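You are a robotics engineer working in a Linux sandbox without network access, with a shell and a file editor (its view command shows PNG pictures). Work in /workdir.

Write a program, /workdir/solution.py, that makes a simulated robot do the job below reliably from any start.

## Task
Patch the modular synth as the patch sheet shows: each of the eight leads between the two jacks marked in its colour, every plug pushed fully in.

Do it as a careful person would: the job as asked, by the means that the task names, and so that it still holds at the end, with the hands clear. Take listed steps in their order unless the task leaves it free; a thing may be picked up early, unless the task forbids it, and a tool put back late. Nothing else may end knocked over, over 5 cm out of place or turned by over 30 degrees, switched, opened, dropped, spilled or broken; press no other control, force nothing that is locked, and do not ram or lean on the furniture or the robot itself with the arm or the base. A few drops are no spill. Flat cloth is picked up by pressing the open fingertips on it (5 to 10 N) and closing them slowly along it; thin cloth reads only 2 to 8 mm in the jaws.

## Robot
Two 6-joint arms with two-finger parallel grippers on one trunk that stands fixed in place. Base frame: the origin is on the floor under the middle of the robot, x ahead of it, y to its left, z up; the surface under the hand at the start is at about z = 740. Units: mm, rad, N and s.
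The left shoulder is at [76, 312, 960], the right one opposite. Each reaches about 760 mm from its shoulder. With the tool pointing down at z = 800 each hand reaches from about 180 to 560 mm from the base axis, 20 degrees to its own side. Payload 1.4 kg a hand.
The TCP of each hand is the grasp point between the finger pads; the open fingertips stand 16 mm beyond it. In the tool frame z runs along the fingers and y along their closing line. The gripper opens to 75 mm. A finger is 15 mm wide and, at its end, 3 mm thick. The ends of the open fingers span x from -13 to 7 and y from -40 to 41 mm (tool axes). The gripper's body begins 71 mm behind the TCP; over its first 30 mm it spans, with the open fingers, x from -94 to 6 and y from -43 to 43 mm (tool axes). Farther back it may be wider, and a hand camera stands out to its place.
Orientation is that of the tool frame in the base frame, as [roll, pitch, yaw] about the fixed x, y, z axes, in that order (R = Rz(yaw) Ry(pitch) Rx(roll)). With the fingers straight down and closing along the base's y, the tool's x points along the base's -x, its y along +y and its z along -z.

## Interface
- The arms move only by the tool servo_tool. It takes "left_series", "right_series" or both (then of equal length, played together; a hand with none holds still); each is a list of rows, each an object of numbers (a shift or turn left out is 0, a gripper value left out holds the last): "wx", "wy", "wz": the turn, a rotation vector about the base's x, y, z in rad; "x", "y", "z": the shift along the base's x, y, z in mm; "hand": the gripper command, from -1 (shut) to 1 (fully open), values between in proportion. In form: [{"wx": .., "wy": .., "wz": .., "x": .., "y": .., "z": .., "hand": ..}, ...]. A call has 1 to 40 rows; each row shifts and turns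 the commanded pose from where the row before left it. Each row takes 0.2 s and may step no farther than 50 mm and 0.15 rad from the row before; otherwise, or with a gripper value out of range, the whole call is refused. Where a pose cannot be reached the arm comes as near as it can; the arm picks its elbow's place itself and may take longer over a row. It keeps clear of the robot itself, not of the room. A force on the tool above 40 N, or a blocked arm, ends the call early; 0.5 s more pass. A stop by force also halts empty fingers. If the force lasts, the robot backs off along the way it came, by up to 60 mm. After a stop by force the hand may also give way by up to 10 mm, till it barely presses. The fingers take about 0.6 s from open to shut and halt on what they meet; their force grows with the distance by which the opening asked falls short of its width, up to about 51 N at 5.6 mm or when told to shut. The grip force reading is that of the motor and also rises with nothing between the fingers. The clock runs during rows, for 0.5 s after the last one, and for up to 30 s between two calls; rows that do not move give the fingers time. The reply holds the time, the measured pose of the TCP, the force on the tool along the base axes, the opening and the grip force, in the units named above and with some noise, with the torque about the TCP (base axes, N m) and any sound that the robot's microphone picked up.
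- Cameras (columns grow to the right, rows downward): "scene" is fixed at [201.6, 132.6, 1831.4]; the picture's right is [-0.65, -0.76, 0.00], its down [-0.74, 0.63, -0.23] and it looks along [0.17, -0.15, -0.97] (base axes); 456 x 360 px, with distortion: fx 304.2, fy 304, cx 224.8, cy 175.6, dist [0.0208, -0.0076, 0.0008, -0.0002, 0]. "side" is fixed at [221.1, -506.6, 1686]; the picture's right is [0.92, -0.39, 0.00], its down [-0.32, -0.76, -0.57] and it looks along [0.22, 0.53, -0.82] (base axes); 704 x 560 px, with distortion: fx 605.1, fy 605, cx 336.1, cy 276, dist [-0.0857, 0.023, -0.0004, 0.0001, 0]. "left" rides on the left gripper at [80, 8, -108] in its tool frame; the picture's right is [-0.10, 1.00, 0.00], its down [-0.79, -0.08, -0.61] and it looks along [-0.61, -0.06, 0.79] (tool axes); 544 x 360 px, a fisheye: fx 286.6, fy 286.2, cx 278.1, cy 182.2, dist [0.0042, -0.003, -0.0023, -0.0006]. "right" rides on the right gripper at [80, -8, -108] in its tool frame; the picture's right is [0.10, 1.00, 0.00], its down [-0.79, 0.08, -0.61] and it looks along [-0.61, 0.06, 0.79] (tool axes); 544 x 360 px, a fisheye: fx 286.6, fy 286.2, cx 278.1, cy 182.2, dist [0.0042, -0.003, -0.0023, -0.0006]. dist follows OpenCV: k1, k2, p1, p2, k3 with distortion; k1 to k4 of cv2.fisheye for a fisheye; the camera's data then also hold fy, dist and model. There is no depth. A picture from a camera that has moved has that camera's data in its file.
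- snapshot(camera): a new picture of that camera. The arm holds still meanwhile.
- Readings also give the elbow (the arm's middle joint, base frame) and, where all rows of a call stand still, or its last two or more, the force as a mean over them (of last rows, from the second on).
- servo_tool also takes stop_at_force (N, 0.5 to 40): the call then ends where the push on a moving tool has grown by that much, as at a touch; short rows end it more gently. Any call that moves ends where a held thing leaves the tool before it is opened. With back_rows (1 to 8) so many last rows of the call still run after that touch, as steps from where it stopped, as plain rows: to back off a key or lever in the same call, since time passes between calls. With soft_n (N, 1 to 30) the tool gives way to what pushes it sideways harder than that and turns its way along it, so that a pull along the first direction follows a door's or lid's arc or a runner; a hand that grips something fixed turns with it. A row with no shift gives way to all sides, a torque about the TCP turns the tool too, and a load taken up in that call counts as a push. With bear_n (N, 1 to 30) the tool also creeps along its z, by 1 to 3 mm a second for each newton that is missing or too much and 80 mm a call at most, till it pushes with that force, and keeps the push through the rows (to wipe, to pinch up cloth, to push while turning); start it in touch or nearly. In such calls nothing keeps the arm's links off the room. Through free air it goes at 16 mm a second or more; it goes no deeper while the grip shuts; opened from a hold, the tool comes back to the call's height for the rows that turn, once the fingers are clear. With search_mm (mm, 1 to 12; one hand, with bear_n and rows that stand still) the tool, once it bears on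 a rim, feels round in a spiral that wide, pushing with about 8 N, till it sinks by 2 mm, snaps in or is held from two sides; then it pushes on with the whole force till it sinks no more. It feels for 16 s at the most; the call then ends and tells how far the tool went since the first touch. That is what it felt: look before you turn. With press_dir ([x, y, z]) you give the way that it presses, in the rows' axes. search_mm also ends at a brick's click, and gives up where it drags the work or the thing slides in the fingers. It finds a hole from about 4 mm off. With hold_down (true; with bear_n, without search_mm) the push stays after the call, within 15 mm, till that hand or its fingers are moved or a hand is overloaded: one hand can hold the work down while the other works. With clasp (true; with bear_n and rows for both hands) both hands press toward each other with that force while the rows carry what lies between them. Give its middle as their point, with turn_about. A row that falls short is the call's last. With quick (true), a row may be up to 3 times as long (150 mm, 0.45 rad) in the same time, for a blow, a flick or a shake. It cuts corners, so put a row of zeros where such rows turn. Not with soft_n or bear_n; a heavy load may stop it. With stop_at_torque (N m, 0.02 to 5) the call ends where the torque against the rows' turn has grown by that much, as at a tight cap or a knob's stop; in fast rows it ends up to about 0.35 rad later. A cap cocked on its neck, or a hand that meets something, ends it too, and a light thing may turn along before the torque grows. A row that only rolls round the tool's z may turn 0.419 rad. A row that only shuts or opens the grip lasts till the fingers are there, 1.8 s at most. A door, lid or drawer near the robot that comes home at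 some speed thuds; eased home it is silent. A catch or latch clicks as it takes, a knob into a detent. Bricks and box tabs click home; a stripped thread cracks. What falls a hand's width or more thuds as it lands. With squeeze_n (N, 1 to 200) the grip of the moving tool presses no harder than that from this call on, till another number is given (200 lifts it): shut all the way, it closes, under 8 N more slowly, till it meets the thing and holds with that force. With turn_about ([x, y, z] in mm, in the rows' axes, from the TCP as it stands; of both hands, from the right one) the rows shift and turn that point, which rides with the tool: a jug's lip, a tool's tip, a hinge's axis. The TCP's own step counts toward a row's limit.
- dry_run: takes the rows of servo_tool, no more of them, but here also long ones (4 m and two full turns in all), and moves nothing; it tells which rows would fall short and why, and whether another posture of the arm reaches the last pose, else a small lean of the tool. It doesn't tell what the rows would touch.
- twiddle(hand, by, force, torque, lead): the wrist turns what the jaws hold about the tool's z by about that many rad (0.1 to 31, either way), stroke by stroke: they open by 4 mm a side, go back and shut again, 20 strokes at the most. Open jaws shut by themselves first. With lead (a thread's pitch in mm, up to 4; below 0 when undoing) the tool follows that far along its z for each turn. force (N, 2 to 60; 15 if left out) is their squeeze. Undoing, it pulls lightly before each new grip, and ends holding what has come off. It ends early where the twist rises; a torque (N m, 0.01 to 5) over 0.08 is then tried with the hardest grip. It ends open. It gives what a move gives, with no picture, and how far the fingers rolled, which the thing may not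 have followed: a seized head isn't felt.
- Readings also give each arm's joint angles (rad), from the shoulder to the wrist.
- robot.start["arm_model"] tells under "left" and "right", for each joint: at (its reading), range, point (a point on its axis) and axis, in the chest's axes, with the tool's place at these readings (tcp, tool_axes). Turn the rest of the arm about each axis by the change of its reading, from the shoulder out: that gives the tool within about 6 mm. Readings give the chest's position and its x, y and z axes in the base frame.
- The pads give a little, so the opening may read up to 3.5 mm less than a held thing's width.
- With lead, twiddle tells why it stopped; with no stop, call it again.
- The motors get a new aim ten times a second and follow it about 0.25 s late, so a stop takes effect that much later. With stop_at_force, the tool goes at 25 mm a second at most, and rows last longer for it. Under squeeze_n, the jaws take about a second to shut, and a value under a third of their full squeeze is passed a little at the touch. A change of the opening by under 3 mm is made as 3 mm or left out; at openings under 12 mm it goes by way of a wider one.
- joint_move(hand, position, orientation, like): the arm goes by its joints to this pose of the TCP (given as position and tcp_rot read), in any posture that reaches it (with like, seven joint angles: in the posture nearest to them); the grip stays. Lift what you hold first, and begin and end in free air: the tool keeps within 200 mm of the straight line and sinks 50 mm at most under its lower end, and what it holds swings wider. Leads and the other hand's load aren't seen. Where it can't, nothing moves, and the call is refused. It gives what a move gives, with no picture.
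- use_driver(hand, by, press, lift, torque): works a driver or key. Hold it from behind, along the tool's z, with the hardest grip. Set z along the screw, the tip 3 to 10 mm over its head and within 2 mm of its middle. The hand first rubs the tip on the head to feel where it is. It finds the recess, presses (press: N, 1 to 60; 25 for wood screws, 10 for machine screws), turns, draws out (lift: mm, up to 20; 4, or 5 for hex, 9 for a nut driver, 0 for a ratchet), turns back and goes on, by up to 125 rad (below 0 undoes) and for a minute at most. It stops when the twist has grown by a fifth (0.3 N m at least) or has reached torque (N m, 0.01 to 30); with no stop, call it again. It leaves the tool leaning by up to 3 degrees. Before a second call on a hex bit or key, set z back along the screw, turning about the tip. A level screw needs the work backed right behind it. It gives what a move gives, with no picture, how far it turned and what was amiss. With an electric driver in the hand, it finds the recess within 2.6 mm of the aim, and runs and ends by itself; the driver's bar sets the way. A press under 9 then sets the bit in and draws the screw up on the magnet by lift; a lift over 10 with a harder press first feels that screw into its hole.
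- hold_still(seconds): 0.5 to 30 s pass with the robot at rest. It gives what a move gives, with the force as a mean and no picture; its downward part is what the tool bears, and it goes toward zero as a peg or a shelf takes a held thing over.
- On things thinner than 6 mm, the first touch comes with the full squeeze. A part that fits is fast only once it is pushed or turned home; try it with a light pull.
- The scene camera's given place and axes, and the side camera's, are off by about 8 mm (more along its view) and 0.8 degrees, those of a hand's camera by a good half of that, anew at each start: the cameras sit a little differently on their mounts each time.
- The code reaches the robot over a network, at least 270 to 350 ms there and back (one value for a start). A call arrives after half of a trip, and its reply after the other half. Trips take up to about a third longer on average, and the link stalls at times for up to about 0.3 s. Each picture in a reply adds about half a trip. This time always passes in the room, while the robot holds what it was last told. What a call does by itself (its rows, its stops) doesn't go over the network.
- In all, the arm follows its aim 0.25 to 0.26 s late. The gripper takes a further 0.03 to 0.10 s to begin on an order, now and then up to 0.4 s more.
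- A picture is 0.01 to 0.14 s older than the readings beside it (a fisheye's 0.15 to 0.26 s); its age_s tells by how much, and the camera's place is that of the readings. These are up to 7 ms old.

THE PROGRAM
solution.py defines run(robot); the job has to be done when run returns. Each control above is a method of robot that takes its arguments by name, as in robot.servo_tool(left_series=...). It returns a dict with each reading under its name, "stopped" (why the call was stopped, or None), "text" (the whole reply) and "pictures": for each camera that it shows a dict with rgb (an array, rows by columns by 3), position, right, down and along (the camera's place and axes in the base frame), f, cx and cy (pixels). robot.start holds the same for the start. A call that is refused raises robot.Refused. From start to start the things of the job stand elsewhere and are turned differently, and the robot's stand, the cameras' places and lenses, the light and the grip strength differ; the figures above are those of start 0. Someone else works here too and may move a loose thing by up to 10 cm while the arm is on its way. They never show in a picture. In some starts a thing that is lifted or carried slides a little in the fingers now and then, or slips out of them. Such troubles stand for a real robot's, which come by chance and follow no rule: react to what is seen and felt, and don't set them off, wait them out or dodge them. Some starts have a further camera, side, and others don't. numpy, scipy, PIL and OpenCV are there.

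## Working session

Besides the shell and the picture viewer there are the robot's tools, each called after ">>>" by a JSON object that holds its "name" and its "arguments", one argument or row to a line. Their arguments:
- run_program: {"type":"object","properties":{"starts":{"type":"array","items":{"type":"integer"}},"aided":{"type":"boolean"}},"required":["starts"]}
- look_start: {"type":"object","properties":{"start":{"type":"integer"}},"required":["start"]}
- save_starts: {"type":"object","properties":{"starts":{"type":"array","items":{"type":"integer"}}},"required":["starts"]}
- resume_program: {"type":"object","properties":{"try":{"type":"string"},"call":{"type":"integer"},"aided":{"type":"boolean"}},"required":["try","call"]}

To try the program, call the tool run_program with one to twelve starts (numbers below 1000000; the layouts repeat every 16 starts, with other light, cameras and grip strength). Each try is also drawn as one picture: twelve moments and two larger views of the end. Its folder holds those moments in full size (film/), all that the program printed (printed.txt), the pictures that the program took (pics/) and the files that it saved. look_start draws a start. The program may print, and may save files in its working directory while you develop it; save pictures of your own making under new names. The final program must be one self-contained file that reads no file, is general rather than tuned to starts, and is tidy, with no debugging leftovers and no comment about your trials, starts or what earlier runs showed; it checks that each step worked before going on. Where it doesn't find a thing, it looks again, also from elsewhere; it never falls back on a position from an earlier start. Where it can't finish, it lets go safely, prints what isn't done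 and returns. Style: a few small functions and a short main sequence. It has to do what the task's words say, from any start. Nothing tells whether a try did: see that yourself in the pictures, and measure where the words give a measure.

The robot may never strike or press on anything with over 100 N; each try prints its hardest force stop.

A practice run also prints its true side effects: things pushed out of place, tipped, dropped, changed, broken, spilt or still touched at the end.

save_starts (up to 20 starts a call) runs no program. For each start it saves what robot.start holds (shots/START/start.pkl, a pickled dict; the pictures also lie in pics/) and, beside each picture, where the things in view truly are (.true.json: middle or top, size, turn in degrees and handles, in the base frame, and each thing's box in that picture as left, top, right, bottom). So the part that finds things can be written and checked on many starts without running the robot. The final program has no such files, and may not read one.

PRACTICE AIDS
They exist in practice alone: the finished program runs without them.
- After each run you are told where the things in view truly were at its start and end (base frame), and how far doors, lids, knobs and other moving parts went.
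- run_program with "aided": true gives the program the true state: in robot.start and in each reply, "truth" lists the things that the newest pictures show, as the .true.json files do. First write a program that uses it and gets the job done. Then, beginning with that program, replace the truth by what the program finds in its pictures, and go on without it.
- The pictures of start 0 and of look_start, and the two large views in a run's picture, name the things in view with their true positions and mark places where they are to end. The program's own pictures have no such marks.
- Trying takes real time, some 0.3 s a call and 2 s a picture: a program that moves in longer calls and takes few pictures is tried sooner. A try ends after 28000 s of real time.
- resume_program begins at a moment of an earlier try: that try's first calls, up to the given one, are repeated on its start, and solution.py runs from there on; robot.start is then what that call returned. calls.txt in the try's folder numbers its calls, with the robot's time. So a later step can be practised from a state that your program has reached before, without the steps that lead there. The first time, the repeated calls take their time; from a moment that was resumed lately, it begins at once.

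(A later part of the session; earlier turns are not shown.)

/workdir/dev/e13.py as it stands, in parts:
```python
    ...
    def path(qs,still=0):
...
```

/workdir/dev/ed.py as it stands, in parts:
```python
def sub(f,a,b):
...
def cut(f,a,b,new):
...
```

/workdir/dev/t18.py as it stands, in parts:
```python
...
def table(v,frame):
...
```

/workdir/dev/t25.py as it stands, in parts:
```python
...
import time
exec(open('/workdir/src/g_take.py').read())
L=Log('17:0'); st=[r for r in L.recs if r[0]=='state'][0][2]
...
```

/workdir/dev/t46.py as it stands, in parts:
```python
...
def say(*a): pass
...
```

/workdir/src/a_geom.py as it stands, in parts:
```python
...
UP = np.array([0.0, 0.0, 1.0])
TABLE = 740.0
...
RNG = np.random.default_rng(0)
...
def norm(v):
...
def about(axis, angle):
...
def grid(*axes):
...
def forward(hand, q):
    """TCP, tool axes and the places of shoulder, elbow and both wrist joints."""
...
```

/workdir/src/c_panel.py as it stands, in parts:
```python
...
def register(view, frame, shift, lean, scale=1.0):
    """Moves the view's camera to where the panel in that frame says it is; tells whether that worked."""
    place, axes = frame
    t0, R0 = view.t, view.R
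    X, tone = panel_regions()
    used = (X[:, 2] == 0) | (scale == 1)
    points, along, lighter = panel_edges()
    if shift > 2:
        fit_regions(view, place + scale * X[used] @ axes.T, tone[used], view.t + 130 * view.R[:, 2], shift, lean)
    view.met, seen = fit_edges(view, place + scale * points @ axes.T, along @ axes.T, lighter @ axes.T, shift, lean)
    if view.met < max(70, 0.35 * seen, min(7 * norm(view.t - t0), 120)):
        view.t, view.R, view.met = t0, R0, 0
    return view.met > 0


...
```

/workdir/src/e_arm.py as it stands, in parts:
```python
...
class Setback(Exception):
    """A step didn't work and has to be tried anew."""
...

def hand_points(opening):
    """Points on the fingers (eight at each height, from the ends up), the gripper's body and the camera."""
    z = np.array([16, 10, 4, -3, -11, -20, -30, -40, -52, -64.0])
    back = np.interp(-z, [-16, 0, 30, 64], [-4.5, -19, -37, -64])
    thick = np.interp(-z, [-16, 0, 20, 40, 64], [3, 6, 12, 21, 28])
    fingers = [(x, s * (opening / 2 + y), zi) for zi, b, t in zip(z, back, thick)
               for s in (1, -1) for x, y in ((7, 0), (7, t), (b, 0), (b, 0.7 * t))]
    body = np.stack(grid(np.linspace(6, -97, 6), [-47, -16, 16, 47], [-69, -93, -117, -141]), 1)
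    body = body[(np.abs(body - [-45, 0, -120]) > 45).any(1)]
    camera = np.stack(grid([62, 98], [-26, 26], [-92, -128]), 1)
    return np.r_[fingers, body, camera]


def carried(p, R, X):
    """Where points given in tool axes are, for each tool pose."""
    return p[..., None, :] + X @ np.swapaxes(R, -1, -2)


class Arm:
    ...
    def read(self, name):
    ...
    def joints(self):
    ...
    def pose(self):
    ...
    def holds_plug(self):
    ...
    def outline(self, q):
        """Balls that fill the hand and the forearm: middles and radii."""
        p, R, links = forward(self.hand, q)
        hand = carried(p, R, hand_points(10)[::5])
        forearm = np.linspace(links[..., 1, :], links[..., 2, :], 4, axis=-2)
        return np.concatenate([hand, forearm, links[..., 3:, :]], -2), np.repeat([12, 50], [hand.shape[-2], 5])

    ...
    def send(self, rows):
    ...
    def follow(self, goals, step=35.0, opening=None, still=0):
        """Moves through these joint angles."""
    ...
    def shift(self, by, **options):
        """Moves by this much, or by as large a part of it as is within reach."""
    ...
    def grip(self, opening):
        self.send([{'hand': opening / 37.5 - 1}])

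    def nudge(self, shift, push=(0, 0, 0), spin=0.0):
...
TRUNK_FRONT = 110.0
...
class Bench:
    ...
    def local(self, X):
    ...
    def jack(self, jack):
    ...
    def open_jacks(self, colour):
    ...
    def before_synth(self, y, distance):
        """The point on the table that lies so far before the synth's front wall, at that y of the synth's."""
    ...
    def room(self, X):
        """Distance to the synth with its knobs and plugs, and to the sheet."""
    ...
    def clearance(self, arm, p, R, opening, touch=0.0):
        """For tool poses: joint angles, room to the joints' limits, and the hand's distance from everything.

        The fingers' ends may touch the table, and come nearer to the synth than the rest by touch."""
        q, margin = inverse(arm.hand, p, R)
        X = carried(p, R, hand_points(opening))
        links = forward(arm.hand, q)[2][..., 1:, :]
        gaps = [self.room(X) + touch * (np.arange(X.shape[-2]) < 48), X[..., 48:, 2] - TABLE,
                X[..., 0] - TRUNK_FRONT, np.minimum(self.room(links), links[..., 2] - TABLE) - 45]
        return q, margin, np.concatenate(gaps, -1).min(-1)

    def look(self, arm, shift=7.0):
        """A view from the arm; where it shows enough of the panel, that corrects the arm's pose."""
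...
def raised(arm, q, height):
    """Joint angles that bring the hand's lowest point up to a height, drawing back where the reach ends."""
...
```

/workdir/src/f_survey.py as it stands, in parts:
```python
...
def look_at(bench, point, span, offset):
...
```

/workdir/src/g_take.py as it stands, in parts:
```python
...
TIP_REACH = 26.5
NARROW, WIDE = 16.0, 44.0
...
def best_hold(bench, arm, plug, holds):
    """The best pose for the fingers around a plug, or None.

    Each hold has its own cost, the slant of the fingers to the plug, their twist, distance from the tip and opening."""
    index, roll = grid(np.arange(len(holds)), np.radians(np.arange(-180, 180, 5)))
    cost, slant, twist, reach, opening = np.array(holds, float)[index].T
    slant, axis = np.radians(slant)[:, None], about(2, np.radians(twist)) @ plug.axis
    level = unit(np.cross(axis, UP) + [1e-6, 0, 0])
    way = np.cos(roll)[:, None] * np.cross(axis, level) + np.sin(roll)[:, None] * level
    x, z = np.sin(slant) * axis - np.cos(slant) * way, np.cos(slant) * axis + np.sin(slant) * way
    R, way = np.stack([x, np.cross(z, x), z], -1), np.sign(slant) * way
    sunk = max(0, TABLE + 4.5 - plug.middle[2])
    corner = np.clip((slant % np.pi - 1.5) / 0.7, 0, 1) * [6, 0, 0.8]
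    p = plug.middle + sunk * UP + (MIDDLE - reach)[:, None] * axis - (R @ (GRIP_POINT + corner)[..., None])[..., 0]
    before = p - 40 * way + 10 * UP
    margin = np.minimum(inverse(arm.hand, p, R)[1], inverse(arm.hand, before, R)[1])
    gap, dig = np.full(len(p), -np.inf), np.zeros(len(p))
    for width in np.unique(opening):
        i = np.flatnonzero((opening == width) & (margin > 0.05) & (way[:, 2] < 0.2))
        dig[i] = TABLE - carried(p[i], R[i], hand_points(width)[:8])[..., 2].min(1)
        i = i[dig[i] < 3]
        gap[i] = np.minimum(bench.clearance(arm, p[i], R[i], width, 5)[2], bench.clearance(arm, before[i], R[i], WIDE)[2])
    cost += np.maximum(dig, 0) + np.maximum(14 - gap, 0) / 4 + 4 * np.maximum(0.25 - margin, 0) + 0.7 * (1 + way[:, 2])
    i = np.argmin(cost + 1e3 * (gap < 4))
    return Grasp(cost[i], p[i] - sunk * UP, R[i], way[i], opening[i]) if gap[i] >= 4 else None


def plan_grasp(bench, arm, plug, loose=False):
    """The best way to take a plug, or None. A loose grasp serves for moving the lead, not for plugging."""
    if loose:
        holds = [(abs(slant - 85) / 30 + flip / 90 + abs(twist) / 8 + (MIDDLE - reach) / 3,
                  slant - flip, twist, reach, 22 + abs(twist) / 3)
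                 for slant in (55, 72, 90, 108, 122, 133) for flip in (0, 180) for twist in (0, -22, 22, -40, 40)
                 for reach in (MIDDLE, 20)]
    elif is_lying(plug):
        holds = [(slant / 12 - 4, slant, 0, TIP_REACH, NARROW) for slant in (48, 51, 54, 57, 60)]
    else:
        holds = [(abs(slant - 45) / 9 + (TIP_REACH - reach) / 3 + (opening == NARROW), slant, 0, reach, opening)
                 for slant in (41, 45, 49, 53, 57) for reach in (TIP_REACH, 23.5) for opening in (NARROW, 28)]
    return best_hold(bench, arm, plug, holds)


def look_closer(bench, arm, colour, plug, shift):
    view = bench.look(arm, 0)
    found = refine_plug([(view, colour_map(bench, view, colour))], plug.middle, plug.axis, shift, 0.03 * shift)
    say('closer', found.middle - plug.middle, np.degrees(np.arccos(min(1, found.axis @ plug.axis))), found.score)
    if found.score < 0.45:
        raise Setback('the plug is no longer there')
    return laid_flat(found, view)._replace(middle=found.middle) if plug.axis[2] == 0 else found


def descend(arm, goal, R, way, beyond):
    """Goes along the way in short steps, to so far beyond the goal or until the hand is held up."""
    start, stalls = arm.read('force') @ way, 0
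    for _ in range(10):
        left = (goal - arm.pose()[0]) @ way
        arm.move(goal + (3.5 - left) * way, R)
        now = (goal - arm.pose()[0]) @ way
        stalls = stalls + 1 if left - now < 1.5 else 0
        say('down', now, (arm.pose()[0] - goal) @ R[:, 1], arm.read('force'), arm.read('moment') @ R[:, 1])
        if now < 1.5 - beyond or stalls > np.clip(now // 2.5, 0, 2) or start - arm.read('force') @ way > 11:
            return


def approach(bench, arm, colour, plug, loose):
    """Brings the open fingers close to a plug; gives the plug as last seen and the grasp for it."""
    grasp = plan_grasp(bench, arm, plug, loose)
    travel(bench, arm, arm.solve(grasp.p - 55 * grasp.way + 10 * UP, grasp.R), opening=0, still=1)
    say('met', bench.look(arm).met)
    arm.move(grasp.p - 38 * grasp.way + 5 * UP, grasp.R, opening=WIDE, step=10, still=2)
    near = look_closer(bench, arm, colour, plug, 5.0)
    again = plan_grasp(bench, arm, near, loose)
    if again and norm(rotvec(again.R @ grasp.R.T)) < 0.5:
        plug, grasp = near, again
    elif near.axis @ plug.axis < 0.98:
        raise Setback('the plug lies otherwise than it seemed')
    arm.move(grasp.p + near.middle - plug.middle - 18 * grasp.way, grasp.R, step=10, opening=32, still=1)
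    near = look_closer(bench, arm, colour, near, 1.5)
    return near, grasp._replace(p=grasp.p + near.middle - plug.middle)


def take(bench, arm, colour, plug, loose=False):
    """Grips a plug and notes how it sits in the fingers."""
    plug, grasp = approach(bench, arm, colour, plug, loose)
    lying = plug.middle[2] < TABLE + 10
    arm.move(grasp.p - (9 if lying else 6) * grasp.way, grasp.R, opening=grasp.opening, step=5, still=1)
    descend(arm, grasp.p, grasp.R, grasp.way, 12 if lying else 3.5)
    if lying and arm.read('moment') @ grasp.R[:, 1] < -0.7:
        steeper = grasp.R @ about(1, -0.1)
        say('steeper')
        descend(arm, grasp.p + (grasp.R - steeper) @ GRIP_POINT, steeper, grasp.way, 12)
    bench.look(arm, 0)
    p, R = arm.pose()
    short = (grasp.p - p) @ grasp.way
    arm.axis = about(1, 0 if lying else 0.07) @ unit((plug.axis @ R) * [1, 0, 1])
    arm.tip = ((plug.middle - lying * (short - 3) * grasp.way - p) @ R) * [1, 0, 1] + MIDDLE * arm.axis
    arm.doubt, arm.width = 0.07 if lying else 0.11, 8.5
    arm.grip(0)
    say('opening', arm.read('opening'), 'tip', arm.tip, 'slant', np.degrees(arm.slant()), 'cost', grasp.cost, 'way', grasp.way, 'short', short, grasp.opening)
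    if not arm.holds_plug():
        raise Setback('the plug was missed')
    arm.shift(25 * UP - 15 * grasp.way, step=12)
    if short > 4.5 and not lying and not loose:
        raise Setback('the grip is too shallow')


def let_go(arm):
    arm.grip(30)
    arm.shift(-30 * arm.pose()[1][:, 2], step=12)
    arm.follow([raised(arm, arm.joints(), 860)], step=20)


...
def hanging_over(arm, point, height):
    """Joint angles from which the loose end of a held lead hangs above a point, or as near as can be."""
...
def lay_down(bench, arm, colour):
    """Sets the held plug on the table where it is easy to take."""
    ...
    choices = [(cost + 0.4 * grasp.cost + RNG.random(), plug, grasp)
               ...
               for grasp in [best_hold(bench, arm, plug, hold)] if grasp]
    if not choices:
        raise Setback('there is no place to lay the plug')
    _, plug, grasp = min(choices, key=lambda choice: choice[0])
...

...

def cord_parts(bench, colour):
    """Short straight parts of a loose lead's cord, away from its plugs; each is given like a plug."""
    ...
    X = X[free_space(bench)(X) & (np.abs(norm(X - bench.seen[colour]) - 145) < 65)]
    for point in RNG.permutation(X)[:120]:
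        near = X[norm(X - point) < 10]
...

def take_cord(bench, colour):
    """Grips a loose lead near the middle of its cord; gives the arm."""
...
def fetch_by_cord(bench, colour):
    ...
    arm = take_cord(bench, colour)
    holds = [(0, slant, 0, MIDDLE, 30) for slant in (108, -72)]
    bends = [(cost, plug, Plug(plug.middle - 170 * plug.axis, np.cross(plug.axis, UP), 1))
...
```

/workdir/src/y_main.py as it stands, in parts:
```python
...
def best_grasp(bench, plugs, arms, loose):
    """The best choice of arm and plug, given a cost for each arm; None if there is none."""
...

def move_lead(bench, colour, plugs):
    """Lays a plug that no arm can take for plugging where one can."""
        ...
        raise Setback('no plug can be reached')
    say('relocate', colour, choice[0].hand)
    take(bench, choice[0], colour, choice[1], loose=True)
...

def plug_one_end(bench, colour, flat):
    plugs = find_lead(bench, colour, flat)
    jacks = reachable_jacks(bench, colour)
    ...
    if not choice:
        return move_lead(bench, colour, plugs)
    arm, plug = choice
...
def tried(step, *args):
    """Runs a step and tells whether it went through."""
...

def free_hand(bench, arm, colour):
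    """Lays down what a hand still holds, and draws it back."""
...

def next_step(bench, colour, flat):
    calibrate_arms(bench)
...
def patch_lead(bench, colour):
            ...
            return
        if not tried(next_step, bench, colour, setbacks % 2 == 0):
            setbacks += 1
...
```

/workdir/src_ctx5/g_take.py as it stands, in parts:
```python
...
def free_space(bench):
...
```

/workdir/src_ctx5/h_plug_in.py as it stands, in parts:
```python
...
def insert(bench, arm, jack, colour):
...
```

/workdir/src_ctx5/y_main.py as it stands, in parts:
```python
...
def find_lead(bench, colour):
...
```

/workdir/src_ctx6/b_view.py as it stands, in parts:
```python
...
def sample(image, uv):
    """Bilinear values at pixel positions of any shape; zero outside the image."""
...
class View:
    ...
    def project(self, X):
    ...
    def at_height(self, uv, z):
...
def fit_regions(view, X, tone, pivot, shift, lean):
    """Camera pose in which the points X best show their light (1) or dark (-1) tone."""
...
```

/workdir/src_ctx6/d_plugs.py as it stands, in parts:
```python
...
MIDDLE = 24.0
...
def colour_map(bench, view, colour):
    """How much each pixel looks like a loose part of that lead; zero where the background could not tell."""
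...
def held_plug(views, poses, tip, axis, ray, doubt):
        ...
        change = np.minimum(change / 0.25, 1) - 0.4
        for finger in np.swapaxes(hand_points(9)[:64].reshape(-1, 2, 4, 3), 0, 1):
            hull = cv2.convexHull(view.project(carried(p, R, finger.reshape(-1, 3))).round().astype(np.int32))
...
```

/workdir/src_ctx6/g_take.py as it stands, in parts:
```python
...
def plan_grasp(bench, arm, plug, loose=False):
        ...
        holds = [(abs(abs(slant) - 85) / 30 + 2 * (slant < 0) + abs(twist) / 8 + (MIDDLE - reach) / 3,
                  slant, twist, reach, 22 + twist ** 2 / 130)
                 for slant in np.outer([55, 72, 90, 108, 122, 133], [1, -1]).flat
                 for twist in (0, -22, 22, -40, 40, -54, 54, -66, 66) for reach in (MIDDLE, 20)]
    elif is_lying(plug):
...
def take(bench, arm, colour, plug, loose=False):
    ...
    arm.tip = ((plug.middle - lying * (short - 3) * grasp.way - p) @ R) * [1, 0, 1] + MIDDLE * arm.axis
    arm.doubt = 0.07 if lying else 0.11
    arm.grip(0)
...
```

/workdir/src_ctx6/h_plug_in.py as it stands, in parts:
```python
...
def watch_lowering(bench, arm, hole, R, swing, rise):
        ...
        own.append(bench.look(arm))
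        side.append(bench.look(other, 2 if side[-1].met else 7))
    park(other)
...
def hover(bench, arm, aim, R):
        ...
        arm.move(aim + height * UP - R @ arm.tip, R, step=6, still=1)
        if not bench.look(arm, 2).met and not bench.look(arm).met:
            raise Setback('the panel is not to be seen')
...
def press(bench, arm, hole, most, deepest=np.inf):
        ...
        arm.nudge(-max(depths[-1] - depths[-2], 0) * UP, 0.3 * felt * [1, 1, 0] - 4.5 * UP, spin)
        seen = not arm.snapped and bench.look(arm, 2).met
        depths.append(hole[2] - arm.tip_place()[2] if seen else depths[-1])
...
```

```bash
cd /workdir && python - <<'E'
import sys; sys.path.insert(0,'dev')
from ed import *
sub('c_panel.py',"""    if shift > 2:
        fit_regions(view, place""","""    fit_regions(view, place""")
h='h_plug_in.py'
sub(h,"bench.look(other, 2 if side[-1].met else 7)","bench.look(other, 3 if side[-1].met else 7)")
sub(h,"if not bench.look(arm, 2).met and","if not bench.look(arm, 4).met and")
sub(h,"not arm.snapped and bench.look(arm, 2).met","not arm.snapped and bench.look(arm, 4).met")
e='e_arm.py'
cut(e,"def hand_points(","def carried(",'''def finger_points(opening):
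    """Points on the fingers: ten at each height, five of them on each finger, from the ends up to the heels."""
    z = np.array([16, 10, 4, -3, -11, -20, -29, -37, -43, -47, -50.0])
    back = np.interp(-z, [-16, 0, 20, 29, 37, 44, 50], [-4.5, -20, -40, -50, -61, -76, -95])
    thick = np.interp(-z, [-16, 0, 20, 40, 50], [3, 6, 12, 21, 25])
    return np.array([(x, s * (opening / 2 + y), zi) for zi, b, t in zip(z, back, thick) for s in (1, -1)
                     for x, y in ((7, 0), (7, t), (b / 2, 0.85 * t), (b, 0), (b, 0.7 * t))])


def hand_points(opening):
    """Points on the fingers, the gripper's body, its motor and the camera."""
    body = grid(np.linspace(8, -95, 7), np.linspace(-45, 45, 5), [-66, -88])
    motor, camera = grid([-16, -55, -95], [-28, 28], [-110, -141]), grid([62, 98], [-26, 26], [-92, -128])
    return np.r_[finger_points(opening), np.c_[body, motor, camera].T]


''')
cut(e,"        X = carried(p, R, hand_points(opening))","        return q, margin, np.concatenate",'''        points = hand_points(opening)
        X, links = carried(p, R, points), forward(arm.hand, q)[2][..., 1:, :]
        gaps = [self.room(X) + touch * (points[:, 2] > -12), X[..., points[:, 2] < -60, 2] - TABLE,
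                X[..., 0] - TRUNK_FRONT, np.minimum(self.room(links), links[..., 2] - TABLE) - 45]
''')
sub(e,"The fingers' ends may touch the table, and come nearer to the synth than the rest by touch.","The fingers may touch the table, and their ends may come nearer to the synth than the rest by touch.")
sub(e,"hand_points(10)[::5]","hand_points(10)[::6]")
sub(e,"""        self.send([{'hand': opening / 37.5 - 1}])
""","""        self.width = 0 if opening == 0 else None
        self.send([{'hand': opening / 37.5 - 1}])
        if opening == 0:
            self.width = self.read('opening')
""")
sub('d_plugs.py',"hand_points(9)[:64].reshape(-1, 2, 4, 3)","finger_points(9)[:70].reshape(-1, 2, 5, 3)")
g='g_take.py'
sub(g,"hand_points(width)[:8]","finger_points(width)")
sub(g,"""22 + abs(twist) / 3)
                 for slant in (55, 72, 90, 108, 122, 133) for flip in (0, 180) for twist in (0, -22, 22, -40, 40)
                 for reach in (MIDDLE, 20)]""","""22 + twist ** 2 / 130)
                 for slant in (58, 72, 90, 108, 122, 133) for flip in (0, 180)
                 for twist in (0, -22, 22, -40, 40, -54, 54, -66, 66) for reach in (MIDDLE, 20)]""")
sub(g,"[(slant / 12 - 4, slant, 0, TIP_REACH, NARROW) for slant in (48, 51, 54, 57, 60)]","[(abs(slant - 52) / 5, slant, 0, TIP_REACH, NARROW) for slant in (46, 49, 52, 55, 57.5, 60)]")
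sub(g,"or start - arm.read('force') @ way > 11:","or min(start, 3) - arm.read('force') @ way > 11 - min(start, 0) / 2:") if 0 else None
sub(g,"    start, stalls = arm.read('force') @ way, 0\n","    most, stalls = min(11 - arm.read('force') @ way, 15), 0\n")
sub(g,"or start - arm.read('force') @ way > 11:","or -arm.read('force') @ way > most:")
sub(g,"about(1, -0.1)","about(1, -0.08)")
sub(g,"grasp.R, opening=WIDE, step=10, still=2)","grasp.R, opening=max(WIDE, grasp.opening), step=10, still=2)")
sub(g,"step=10, opening=32, still=1)","step=10, opening=max(32, grasp.opening), still=1)")
sub(g,"arm.doubt, arm.width = 0.07 if lying else 0.11, 8.5","arm.doubt = 0.07 if lying else 0.11")
cut(g,"def cord_parts(","    for point in RNG",'''def cord_parts(bench, colour, plug):
    """Short straight parts of a loose lead's cord, away from its plugs; each is given like a plug."""
    view = look_at(bench, plug.middle - 130 * plug.axis, 70, np.array([-110, 0, 260]))
    X = view.at_height(np.argwhere(colour_map(bench, view, colour) > 0.15)[:, ::-1], TABLE + 2)
    X = X[free_space(bench)(X) & (np.abs(norm(X - plug.middle) - 150) < 60)]
''')
cut(g,"def take_cord(","    if not choices:\n        raise Setback('no part",'''def take_cord(bench, colour, plug):
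    """Grips a loose lead near the middle of its cord; gives the arm."""
    holds = [(abs(slant - 108) / 30 + abs(twist) / 10, slant - flip, twist, MIDDLE, 28)
             for slant in (90, 108, 122, 133) for flip in (0, 180) for twist in (0, -20, 20)]
    arm = bench.arms['left' if plug.middle[1] - 150 * plug.axis[1] > 0 else 'right']
    choices = [(grasp.cost - norm(part.middle - plug.middle) / 25, grasp)
               for part in cord_parts(bench, colour, plug) for grasp in [best_hold(bench, arm, part, holds)] if grasp]
''')
cut(g,"    bench.look(arm, 0)\n    arm.grip(0)\n    arm.axis, arm.width","    holds = [(0, slant, 0, MIDDLE, 30) for slant in (108",'''    arm.grip(0)
    arm.follow([raised(arm, arm.joints(), TABLE + 80)], step=15, still=1)
    view, arm.axis = bench.look(arm, 0), UP
    beside = carried(*arm.pose(), np.stack(grid([0], np.arange(-12, 12), np.arange(5, 30)), 1))
    say('cord opening', arm.read('opening'), (sample(colour_map(bench, view, colour), view.project(beside)) > 0.05).sum())
    if sample(colour_map(bench, view, colour), view.project(beside)).max() < 0.05:
        raise Setback('the cord was missed')
    return arm


def fetch_by_cord(bench, colour, plug):
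    """Lifts a lead whose plugs are out of reach by its cord, and lays it down where they are easy to take."""
    arm = take_cord(bench, colour, plug)
''')
y='y_main.py'
cut(y,"def move_lead(","    say('relocate'",'''def move_lead(bench, colour, plugs, setbacks):
    """Lays a plug that no arm can take for plugging where one can."""
    choice = best_grasp(bench, plugs, dict.fromkeys(bench.arms.values(), 0), True)
    if len(bench.open_jacks(colour)) == 2 and (not choice or setbacks % 3 == 2 or colour in CORD):
        return fetch_by_cord(bench, colour, plugs[0])
    if not choice:
        raise Setback('no plug can be reached')
''')
sub(y,"""def plug_one_end(bench, colour, flat):
    plugs = find_lead(bench, colour, flat)""","""def plug_one_end(bench, colour, setbacks):
    plugs = find_lead(bench, colour, setbacks % 2 == 0)""")
sub(y,"return move_lead(bench, colour, plugs)","return move_lead(bench, colour, plugs, setbacks)")
sub(y,"def next_step(bench, colour, flat):","def next_step(bench, colour, setbacks):")
sub(y,"    plug_one_end(bench, colour, flat)","    plug_one_end(bench, colour, setbacks)")
sub(y,"tried(next_step, bench, colour, setbacks % 2 == 0)","tried(next_step, bench, colour, setbacks)")
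cut(y,"def free_hand(","def next_step(",'''def put_away(bench, arm, colour):
    """Lays down a held plug; whatever else may hang in the fingers is brought low over the table."""
    if arm.holds_plug():
        arm.shift(30 * UP, step=6)
    if not (arm.holds_plug() and tried(lay_down, bench, arm, colour)) and arm.pose()[0][2] > 840:
        spot = bench.before_synth(np.clip(bench.local(arm.pose()[0])[1], -170, 170), 85)
        arm.follow([raised(arm, arm.joints(), 880), hanging_over(arm, spot, 900), hanging_over(arm, spot, 800)])


def free_hand(bench, arm, colour):
    """Empties a hand after a setback, and draws it back."""
    at_jack = any(norm(arm.pose()[0] - bench.jack(jack)) < 40 for jack in bench.plugged - bench.seated)
    if arm.width is not None and not at_jack:
        tried(put_away, bench, arm, colour)
    if arm.width is not None or arm.pose()[0][2] < 850:
        tried(let_go, arm)


''')
E
cd dev; time python t55.py | sed 's/r:T | //; s/| y:T | g:T//'; python t58.py | cut -c1-110
```

```text
0 [544.  -8.] 0.95 o:T  | b:T
1 [556. -72.] 0.82 o:T  | b:c1.7 sl90 tw-0 ro-5 [586 228] -112
2 [548.  20.] 0.81 o:T  | b:c2.8 sl90 tw-0 ro-10 [605 286] -113
3 [524.  40.] 0.85 o:T | y:L | g:T | b:T
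4 [568. -72.] 0.65 o:NONE [ 626 -144] 71  | b:c2.6 sl90 tw0 ro-10 [610 379] -88
5 [544.   4.] 0.9 o:c9.0 sl-47 tw40 ro-0 [ 686 -234] 79  | b:c3.7 sl-58 tw-0 ro-0 [589 262] -32
6 [536. -56.] 0.92 o:c3.7 sl-47 tw0 ro-0 [ 640 -299] 53  | b:T
7 [512. -40.] 0.75 o:T  | b:c8.5 sl133 tw-54 ro0 [675 251] -105
8 [532. -56.] 0.81 o:c8.1 sl76 tw-40 ro5 [ 636 -282] 112 | y:L | g:T | b:c3.7 sl-47 tw-0 ro-0 [654 207] -54
9 [536.  -4.] 0.79 o:T  | b:T
10 [548.  -4.] 0.95 o:NONE [ 687 -128] 99  | b:c10.1 sl133 tw-54 ro0 [674 212] -123
11 [524.  32.] 0.94 o:T  | b:c4.9 sl58 tw22 ro0 [647 259] -88
12 [ 520. -220.] 0.73 r:L | o:c2.5 sl90 tw0 ro10 [ 597 -440] 79  | b:c7.2 sl-47 tw-0 ro10 [659  29] -64
13 [548. 140.] 0.69 o:T  | b:c5.8 sl94 tw22 ro-10 [620 371] -102
14 [528. -48.] 0.93 o:c5.1 sl122 tw22 ro0 [ 662 -339] 124  | b:T
15 [528.  40.] 0.94 o:T  | b:c3.8 sl-90 tw-0 ro5 [613 307] -112
23:12
345 op 32.2 tipz 6.9 gap [(11.1, [-4.0, -18.0, 16.0], [-77.0, -48.0, -20.0]), (11.4, [-10.0, -19.0, 10.0], [-7
347 op 16.2 tipz 7.2 gap [(7.4, [-86.0, -25.0, -47.0], [-67.0, 50.0, 8.0]), (7.6, [-74.0, -24.0, -43.0], [-71.
348 op 16.2 tipz 6.5 gap [(5.9, [-86.0, -25.0, -47.0], [-66.0, 50.0, 7.0]), (6.0, [-74.0, -24.0, -43.0], [-70.
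350 op 16.2 tipz 4.4 gap [(4.3, [-86.0, -25.0, -47.0], [-66.0, 49.0, 5.0]), (4.3, [-74.0, -24.0, -43.0], [-69.
352 op 15.9 tipz 0.6 gap [(6.1, [-4.0, -10.0, 16.0], [-72.0, -45.0, -38.0]), (6.6, [-2.0, -10.0, 16.0], [-73.0
353 op 16.2 tipz 3.2 gap [(7.3, [-4.0, -10.0, 16.0], [-73.0, -49.0, -35.0]), (7.7, [-86.0, -25.0, -47.0], [-71
23:14
185 op 27.6 tipz 12.9 gap [(1.0, [-86.0, -14.0, -47.0], [-58.0, -108.0, 2.0]), (1.1, [-74.0, -14.0, -43.0], [-
187 op 27.4 tipz 10.4 gap [(-2.6, [-86.0, -14.0, -47.0], [-58.0, -107.0, -2.0]), (-2.3, [-95.0, -14.0, -50.0],
189 op 27.4 tipz 8.9 gap [(-3.5, [-86.0, -14.0, -47.0], [-58.0, -109.0, -3.0]), (-3.2, [-95.0, -14.0, -50.0], 
191 op 27.4 tipz 1.3 gap [(-1.9, [-74.0, -29.0, -43.0], [-56.0, -129.0, -1.0]), (-1.3, [-86.0, -14.0, -47.0], 
193 op 16.3 tipz 2.7 gap [(-2.2, [-74.0, -24.0, -43.0], [-60.0, -125.0, -1.0]), (-1.7, [-86.0, -8.0, -47.0], [
208 op 15.4 tipz 7.5 gap [(-0.3, [-86.0, -24.0, -47.0], [-61.0, -106.0, 1.0]), (0.1, [-95.0, -25.0, -50.0], [-
209 op 15.4 tipz 7.3 gap [(-1.0, [-86.0, -24.0, -47.0], [-61.0, -106.0, 0.0]), (-0.7, [-95.0, -25.0, -50.0], [
211 op 15.6 tipz -0.0 gap [(1.8, [-86.0, -24.0, -47.0], [-63.0, -107.0, 3.0]), (2.7, [-95.0, -8.0, -50.0], [-6
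22:5
45 op 16.1 tipz 6.5 gap [(15.3, [-26.0, -45.0, -66.0], [-80.0, 179.0, 7.0]), (18.0, [-44.0, -45.0, -66.0], [-7
63 op 15.6 tipz 6.4 gap [(17.5, [-26.0, -45.0, -66.0], [-82.0, 180.0, 7.0]), (20.7, [-44.0, -45.0, -66.0], [-7
22:7
116 op 28.8 tipz 41.6 gap [(-0.0, [-74.0, 14.0, -43.0], [-12.0, 96.0, 35.0]), (3.9, [-31.0, -21.0, -11.0], [-6
118 op 29.0 tipz 36.1 gap [(-1.1, [-74.0, 14.0, -43.0], [-13.0, 93.0, 29.0]), (1.1, [-31.0, -14.0, -11.0], [-6
real	0m6.994s
user	0m6.549s
sys	0m0.530s
```

```bash
cd /workdir && wc -l src/*.py && cat dev/mk.sh dev/x0.py dev/x1.py dev/hook.py && cat src/a_geom.py src/b_view.py
```

```text
  120 src/a_geom.py
  101 src/b_view.py
  163 src/c_panel.py
  156 src/d_plugs.py
  282 src/e_arm.py
  178 src/f_survey.py
  265 src/g_take.py
  201 src/h_plug_in.py
  100 src/y_main.py
 1566 total
#!/bin/bash
# mk.sh [experiment.py] : builds solution.py with the development hooks
cd /workdir; cat src/[a-z]_*.py $1 dev/hook.py > solution.py; python -m pyflakes solution.py 2>/dev/null | head; python -c "import ast;ast.parse(open('solution.py').read())"
ONLY = COLOURS; STEPS = 8; ROUNDS = 2; CALLS = 1900; SPIN = 1; CORD = False
ONLY = ('orange', 'blue'); STEPS = 4; ROUNDS = 1; CALLS = 420; SPIN = 1; CORD = True

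# ================================================================ development hooks
import pickle, time, sys
np.set_printoptions(precision=2, suppress=True, linewidth=200)
LOG = open('log.pk', 'wb'); T0 = time.time()
def rec(kind, **kw):
    pickle.dump((kind, Proxy.n, kw), LOG); LOG.flush()
def pack(r):
    r = {k: v for k, v in r.items() if k not in ('arm_model',)}
    if 'pictures' in r:
        r['pictures'] = {c: dict(p, rgb=cv2.imencode('.png', p['rgb'])[1]) for c, p in r['pictures'].items() if c in SIDE}
    return r
class Proxy:
    n = 0; t = 0; truth = None
    def __init__(s, robot):
        s.robot, s.start, s.Refused = robot, robot.start, robot.Refused; rec('start', r=pack(robot.start))
    def __getattr__(s, name):
        def f(**kw):
            r = getattr(s.robot, name)(**kw); Proxy.n += 1; Proxy.t = r.get('time', Proxy.t)
            if name == 'snapshot': Proxy.truth = r.get('truth')
            rec('call', name=name, kw=kw, r=pack(r))
            if r.get('stopped') and 'as was asked' not in r['stopped']: say('STOP', r['stopped'][:150])
            if r.get('heard'): say('heard', r['heard'])
            return r
        return f
TXT = open('notes.txt', 'w')
def say(*a):
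    print(f'[{Proxy.n} {Proxy.t:.0f}s]', *[round(float(x), 2) if isinstance(x, (float, np.floating)) else x for x in a], file=TXT, flush=True)
def truth(c): return [(t['centre'], t.get('tilt')) for t in Proxy.truth or [] if t['name'].startswith(c) and 'plug' in t['name']]
def state(b):
    return dict(synth=b.synth, sheet=b.sheet, patch=b.patch, plugged=set(b.plugged), table=b.table, seen=dict(b.seen), arms={h: dict(offset=a.offset, mount=a.mount, white=a.white) for h, a in b.arms.items()})
_look = Bench.look
def look(self, arm, *a, **k):
    o = arm.offset.copy(); v = _look(self, arm, *a, **k)
    p, R, _ = forward(arm.hand, v.joints + o); p1, R1 = arm.tool_of(v)
    rec('look', hand=arm.hand, t=v.t, R=v.R, met=v.met, opening=float(arm.read('opening')), moved=p1 - p, state=state(self), caller=sys._getframe(1).f_code.co_name)
    return v
Bench.look = look
_run = run
def run(robot):
    try: _run(Proxy(robot))
    except Exception:
        import traceback; say(traceback.format_exc()[-900:]); print("EXC")
    finally: say('end', 'real', time.time() - T0)
from collections import namedtuple

import cv2
import numpy as np
from scipy.optimize import least_squares
from scipy.spatial.transform import Rotation

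SIDE = {'left': 1.0, 'right': -1.0}
OTHER = {'left': 'right', 'right': 'left'}
UP = np.array([0.0, 0.0, 1.0])
TABLE = 740.0
PANEL = 792.5
RNG = np.random.default_rng(0)


# ---------------------------------------------------------------- geometry

def norm(v):
    return np.linalg.norm(v, axis=-1)


def unit(v):
    v = np.asarray(v, float)
    return v / np.maximum(norm(v), 1e-12)[..., None]


def turn(w):
    return Rotation.from_rotvec(w).as_matrix()


def rotvec(R):
    return Rotation.from_matrix(R).as_rotvec()


def about(axis, angle):
    angle = np.asarray(angle, float)
    R = np.zeros(angle.shape + (3, 3))
    i, j = (axis + 1) % 3, (axis + 2) % 3
    R[..., axis, axis] = 1
    R[..., i, i] = R[..., j, j] = np.cos(angle)
    R[..., j, i] = np.sin(angle)
    R[..., i, j] = -np.sin(angle)
    return R


def heading(angle):
    return np.stack([np.cos(angle), np.sin(angle), 0 * np.asarray(angle)], -1)


def grid(*axes):
    return [a.ravel() for a in np.meshgrid(*axes, indexing='ij')]


def maximise(score, spread, rounds=7, count=300):
    """Cross-entropy search around zero; score takes one candidate in each row."""
    spread = np.asarray(spread, float)
    mean, cov = np.zeros(len(spread)), np.diag(spread ** 2)
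    best = mean
    for i in range(rounds):
        x = np.vstack([best, RNG.multivariate_normal(mean, cov, count * (3 if i == 0 else 1))])
        value = score(x)
        top = np.argsort(-value)[:count // 10]
        best, mean = x[top[0]], x[top].mean(0)
        cov = 1.2 * np.cov(x[top].T) + np.diag(spread ** 2) * 1e-4
    return best, value[top[0]]


# ---------------------------------------------------------------- arm model

DOWN = np.diag([-1.0, 1.0, -1.0])
WRIST_TO_TCP = np.array([44.0, 0.0, 166.3])
Q_LOW = np.array([-2.583, -1.535, 0.035, -1.535, 0.035, -2.059])
Q_HIGH = np.array([3.019, 2.059, 3.054, 1.535, 3.106, 2.059])


def leaning(azimuth, lean, roll=0.0):
    """Tool axes for fingers that lean toward an azimuth, the camera underneath."""
    return about(2, azimuth) @ about(0, roll) @ about(1, -np.asarray(lean)) @ DOWN


def forward(hand, q):
    """TCP, tool axes and the places of shoulder, elbow and both wrist joints."""
    s = SIDE[hand]
    R1 = about(2, -s * q[..., 0])
    R2 = R1 @ about(1, q[..., 1])
    R3 = R2 @ about(1, q[..., 2] - np.pi / 2)
    R4 = R3 @ about(1, q[..., 3] - np.pi / 2)
    R = R4 @ about(0, s * (q[..., 4] - np.pi / 2)) @ about(2, s * q[..., 5]) @ DOWN
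    shoulder = np.array([60, 300 * s, 960.1]) + R1 @ [20, 0, 0]
    elbow = shoulder + R2 @ [0, 0, 264]
    pitch = elbow + R3 @ [245, 0, 60]
    wrist = pitch + R4 @ [0, 0, -74]
    return wrist + R @ WRIST_TO_TCP, R, np.stack([shoulder, elbow, pitch, wrist], -2)


def inverse(hand, p, R):
    """Joint angles for a tool pose, and the room left to the nearest limit (rad)."""
    s = SIDE[hand]
    w = p - R @ WRIST_TO_TCP - [60, 300 * s, 960.1]
    azimuth = np.arctan2(w[..., 1], w[..., 0])
    M = about(2, -azimuth) @ R @ DOWN
    pitch = np.arctan2(M[..., 0, 2], M[..., 2, 2])
    yaw = -np.arcsin(np.clip(M[..., 1, 2], -1, 1))
    roll = np.arctan2(M[..., 1, 0], M[..., 1, 1])
    r = np.hypot(w[..., 0], w[..., 1]) - 20 + 74 * np.sin(pitch)
    z = w[..., 2] + 74 * np.cos(pitch)
    span, forearm = np.hypot(r, z), np.hypot(245, 60)
    upper = np.arctan2(r, z) - np.arccos(np.clip((span ** 2 + 264 ** 2 - forearm ** 2) / (528 * span), -1, 1))
    lower = np.arctan2(60, 245) - np.arctan2(z - 264 * np.cos(upper), r - 264 * np.sin(upper))
    q = np.stack([-s * azimuth, upper, lower - upper + np.pi / 2, pitch - lower + np.pi / 2,
                  s * yaw + np.pi / 2, s * roll], -1)
    return q, np.minimum(np.minimum(q - Q_LOW, Q_HIGH - q).min(-1), (264 + forearm - span) / 100)


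def jacobian(hand, q, point):
    """Motion (mm, rad) of a point that rides on the tool, for each joint."""
    p, R, _ = forward(hand, q)
    ps, Rs, _ = forward(hand, q + 1e-5 * np.eye(6))
    return np.c_[ps + Rs @ (R.T @ (point - p)) - point, rotvec(Rs @ R.T)].T / 1e-5


# ---------------------------------------------------------------- pictures

def sample(image, uv):
    """Bilinear values at pixel positions of any shape; zero outside the image."""
    flat = np.asarray(uv, np.float32).reshape(-1, 2)
    padded = np.zeros((-(-len(flat) // 512) * 512, 2), np.float32)
    padded[:len(flat)] = flat
    values = cv2.remap(image, padded.reshape(-1, 512, 2), None, cv2.INTER_LINEAR)
    return values.reshape((-1,) + image.shape[2:])[:len(flat)].reshape(uv.shape[:-1] + image.shape[2:])


class View:
    """A fisheye picture with the camera's place t and axes R."""

    def __init__(self, picture, t, R):
        self.picture, self.rgb = picture, picture['rgb'].astype(np.float32)
        self.focal = np.array([picture['f'], picture['fy']])
        self.centre = np.array([picture['cx'], picture['cy']])
        self.dist = np.r_[picture['dist'][::-1], 1.0]
        self.grey = np.log(self.rgb.mean(2) + 20)
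        self.clear = np.ones(self.grey.shape, np.float32)
        self.t, self.R, self.met = t, R, 0

    def pixel(self, X):
        r = np.hypot(X[..., 0], X[..., 1]) + 1e-9
        angle = np.arctan2(r, X[..., 2])
        return self.centre + self.focal * X[..., :2] * (angle * np.polyval(self.dist, angle ** 2) / r)[..., None]

    def project(self, X):
        return self.pixel((X - self.t) @ self.R)

    def ray(self, uv):
        xy = (np.asarray(uv, float) - self.centre) / self.focal
        r = norm(xy) + 1e-9
        angle = r
        for _ in range(6):
            angle = r / np.polyval(self.dist, angle ** 2)
        return np.concatenate([xy * (np.sin(angle) / r)[..., None], np.cos(angle)[..., None]], -1) @ self.R.T

    def at_height(self, uv, z):
        ray = self.ray(uv)
        return self.t + ray * ((z - self.t[2]) / ray[..., 2])[..., None]


def fit_regions(view, X, tone, pivot, shift, lean):
    """Camera pose in which the points X best show their light (1) or dark (-1) tone."""
    image = np.dstack([cv2.GaussianBlur(view.grey, (0, 0), 1.2), view.clear])
    spread = np.array([lean] * 3 + [shift] * 3)

    def poses(x):
        D = turn(x[..., :3])
        return pivot + D @ (view.t - pivot) + x[..., 3:], D @ view.R

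    def score(x):
        t, R = poses(x)
        values = sample(image, view.pixel((X - t[:, None]) @ R))
        return correlation(values[..., 0], tone, values[..., 1] > 0.99) - 0.004 * ((x / spread) ** 2).sum(1)

    best, value = maximise(score, spread)
    view.t, view.R = poses(best)
    return value


def correlation(values, tone, seen):
    count = np.maximum(seen.sum(-1, keepdims=True), 1)
    a = (values - (values * seen).sum(-1, keepdims=True) / count) * seen
    b = (tone - (tone * seen).sum(-1, keepdims=True) / count) * seen
    return (a * b).sum(-1) / np.sqrt((a * a).sum(-1) * (b * b).sum(-1) + 1e-6) * np.minimum(count[..., 0] / 90, 1)


def fit_edges(view, X, along, lighter, shift=20.0, lean=0.1, reaches=(6, 4, 3, 2, 2)):
    """Refines the camera pose on known edges; gives the numbers of edge points met and in sight."""
    smooth = cv2.GaussianBlur(view.rgb.mean(2), (0, 0), 0.7)
    slope = np.dstack([cv2.Sobel(smooth, -1, 1, 0), cv2.Sobel(smooth, -1, 0, 1)]) / 8
    t0, R0 = view.t, view.R
    prior = np.diag([1 / lean ** 2] * 3 + [1 / shift ** 2] * 3)
    for reach in reaches:
        uv = view.project(X)
        normal = unit((view.project(X + along) - uv)[:, ::-1] * [1, -1])
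        normal *= np.sign(((view.project(X + lighter) - uv) * normal).sum(1))[:, None]
        steps = np.arange(-reach - 1, reach + 1.1, 0.5)
        rise = (sample(slope, uv[:, None] + steps[:, None] * normal[:, None]) * normal[:, None]).sum(2)
        peak = rise[:, 1:-1].argmax(1) + 1
        a, b, c = (rise[np.arange(len(X)), peak + k] for k in (-1, 0, 1))
        goal = uv + normal * (steps[peak] + 0.25 * (a - c) / np.minimum(a - 2 * b + c, -1e-6))[:, None]
        seen = sample(view.clear, uv) > 0.99
        found = seen & (b > 0.04 * (sample(smooth, goal) + 20)) & (b >= a) & (b >= c)
        for _ in range(4):
            Y = (X - view.t) @ view.R
            uv = view.pixel(Y)
            miss = ((goal - uv) * normal).sum(1)
            D = np.stack([((view.pixel(Y + 0.01 * e) - uv) * normal).sum(1) * 100 for e in np.eye(3)], 1)
            J = np.c_[np.cross(D, Y), -D @ view.R.T]
            weight = 4 * found / (1 + (4 * miss / reach) ** 2) ** 2
            view.information = J.T @ (J * weight[:, None]) + prior
            step = np.linalg.solve(view.information,
                                   J.T @ (weight * miss) + prior @ np.r_[rotvec(view.R.T @ R0), t0 - view.t])
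            view.t, view.R = view.t + step[3:], view.R @ turn(step[:3])
    return (found & (np.abs(miss) < 0.8)).sum(), seen.sum()
```

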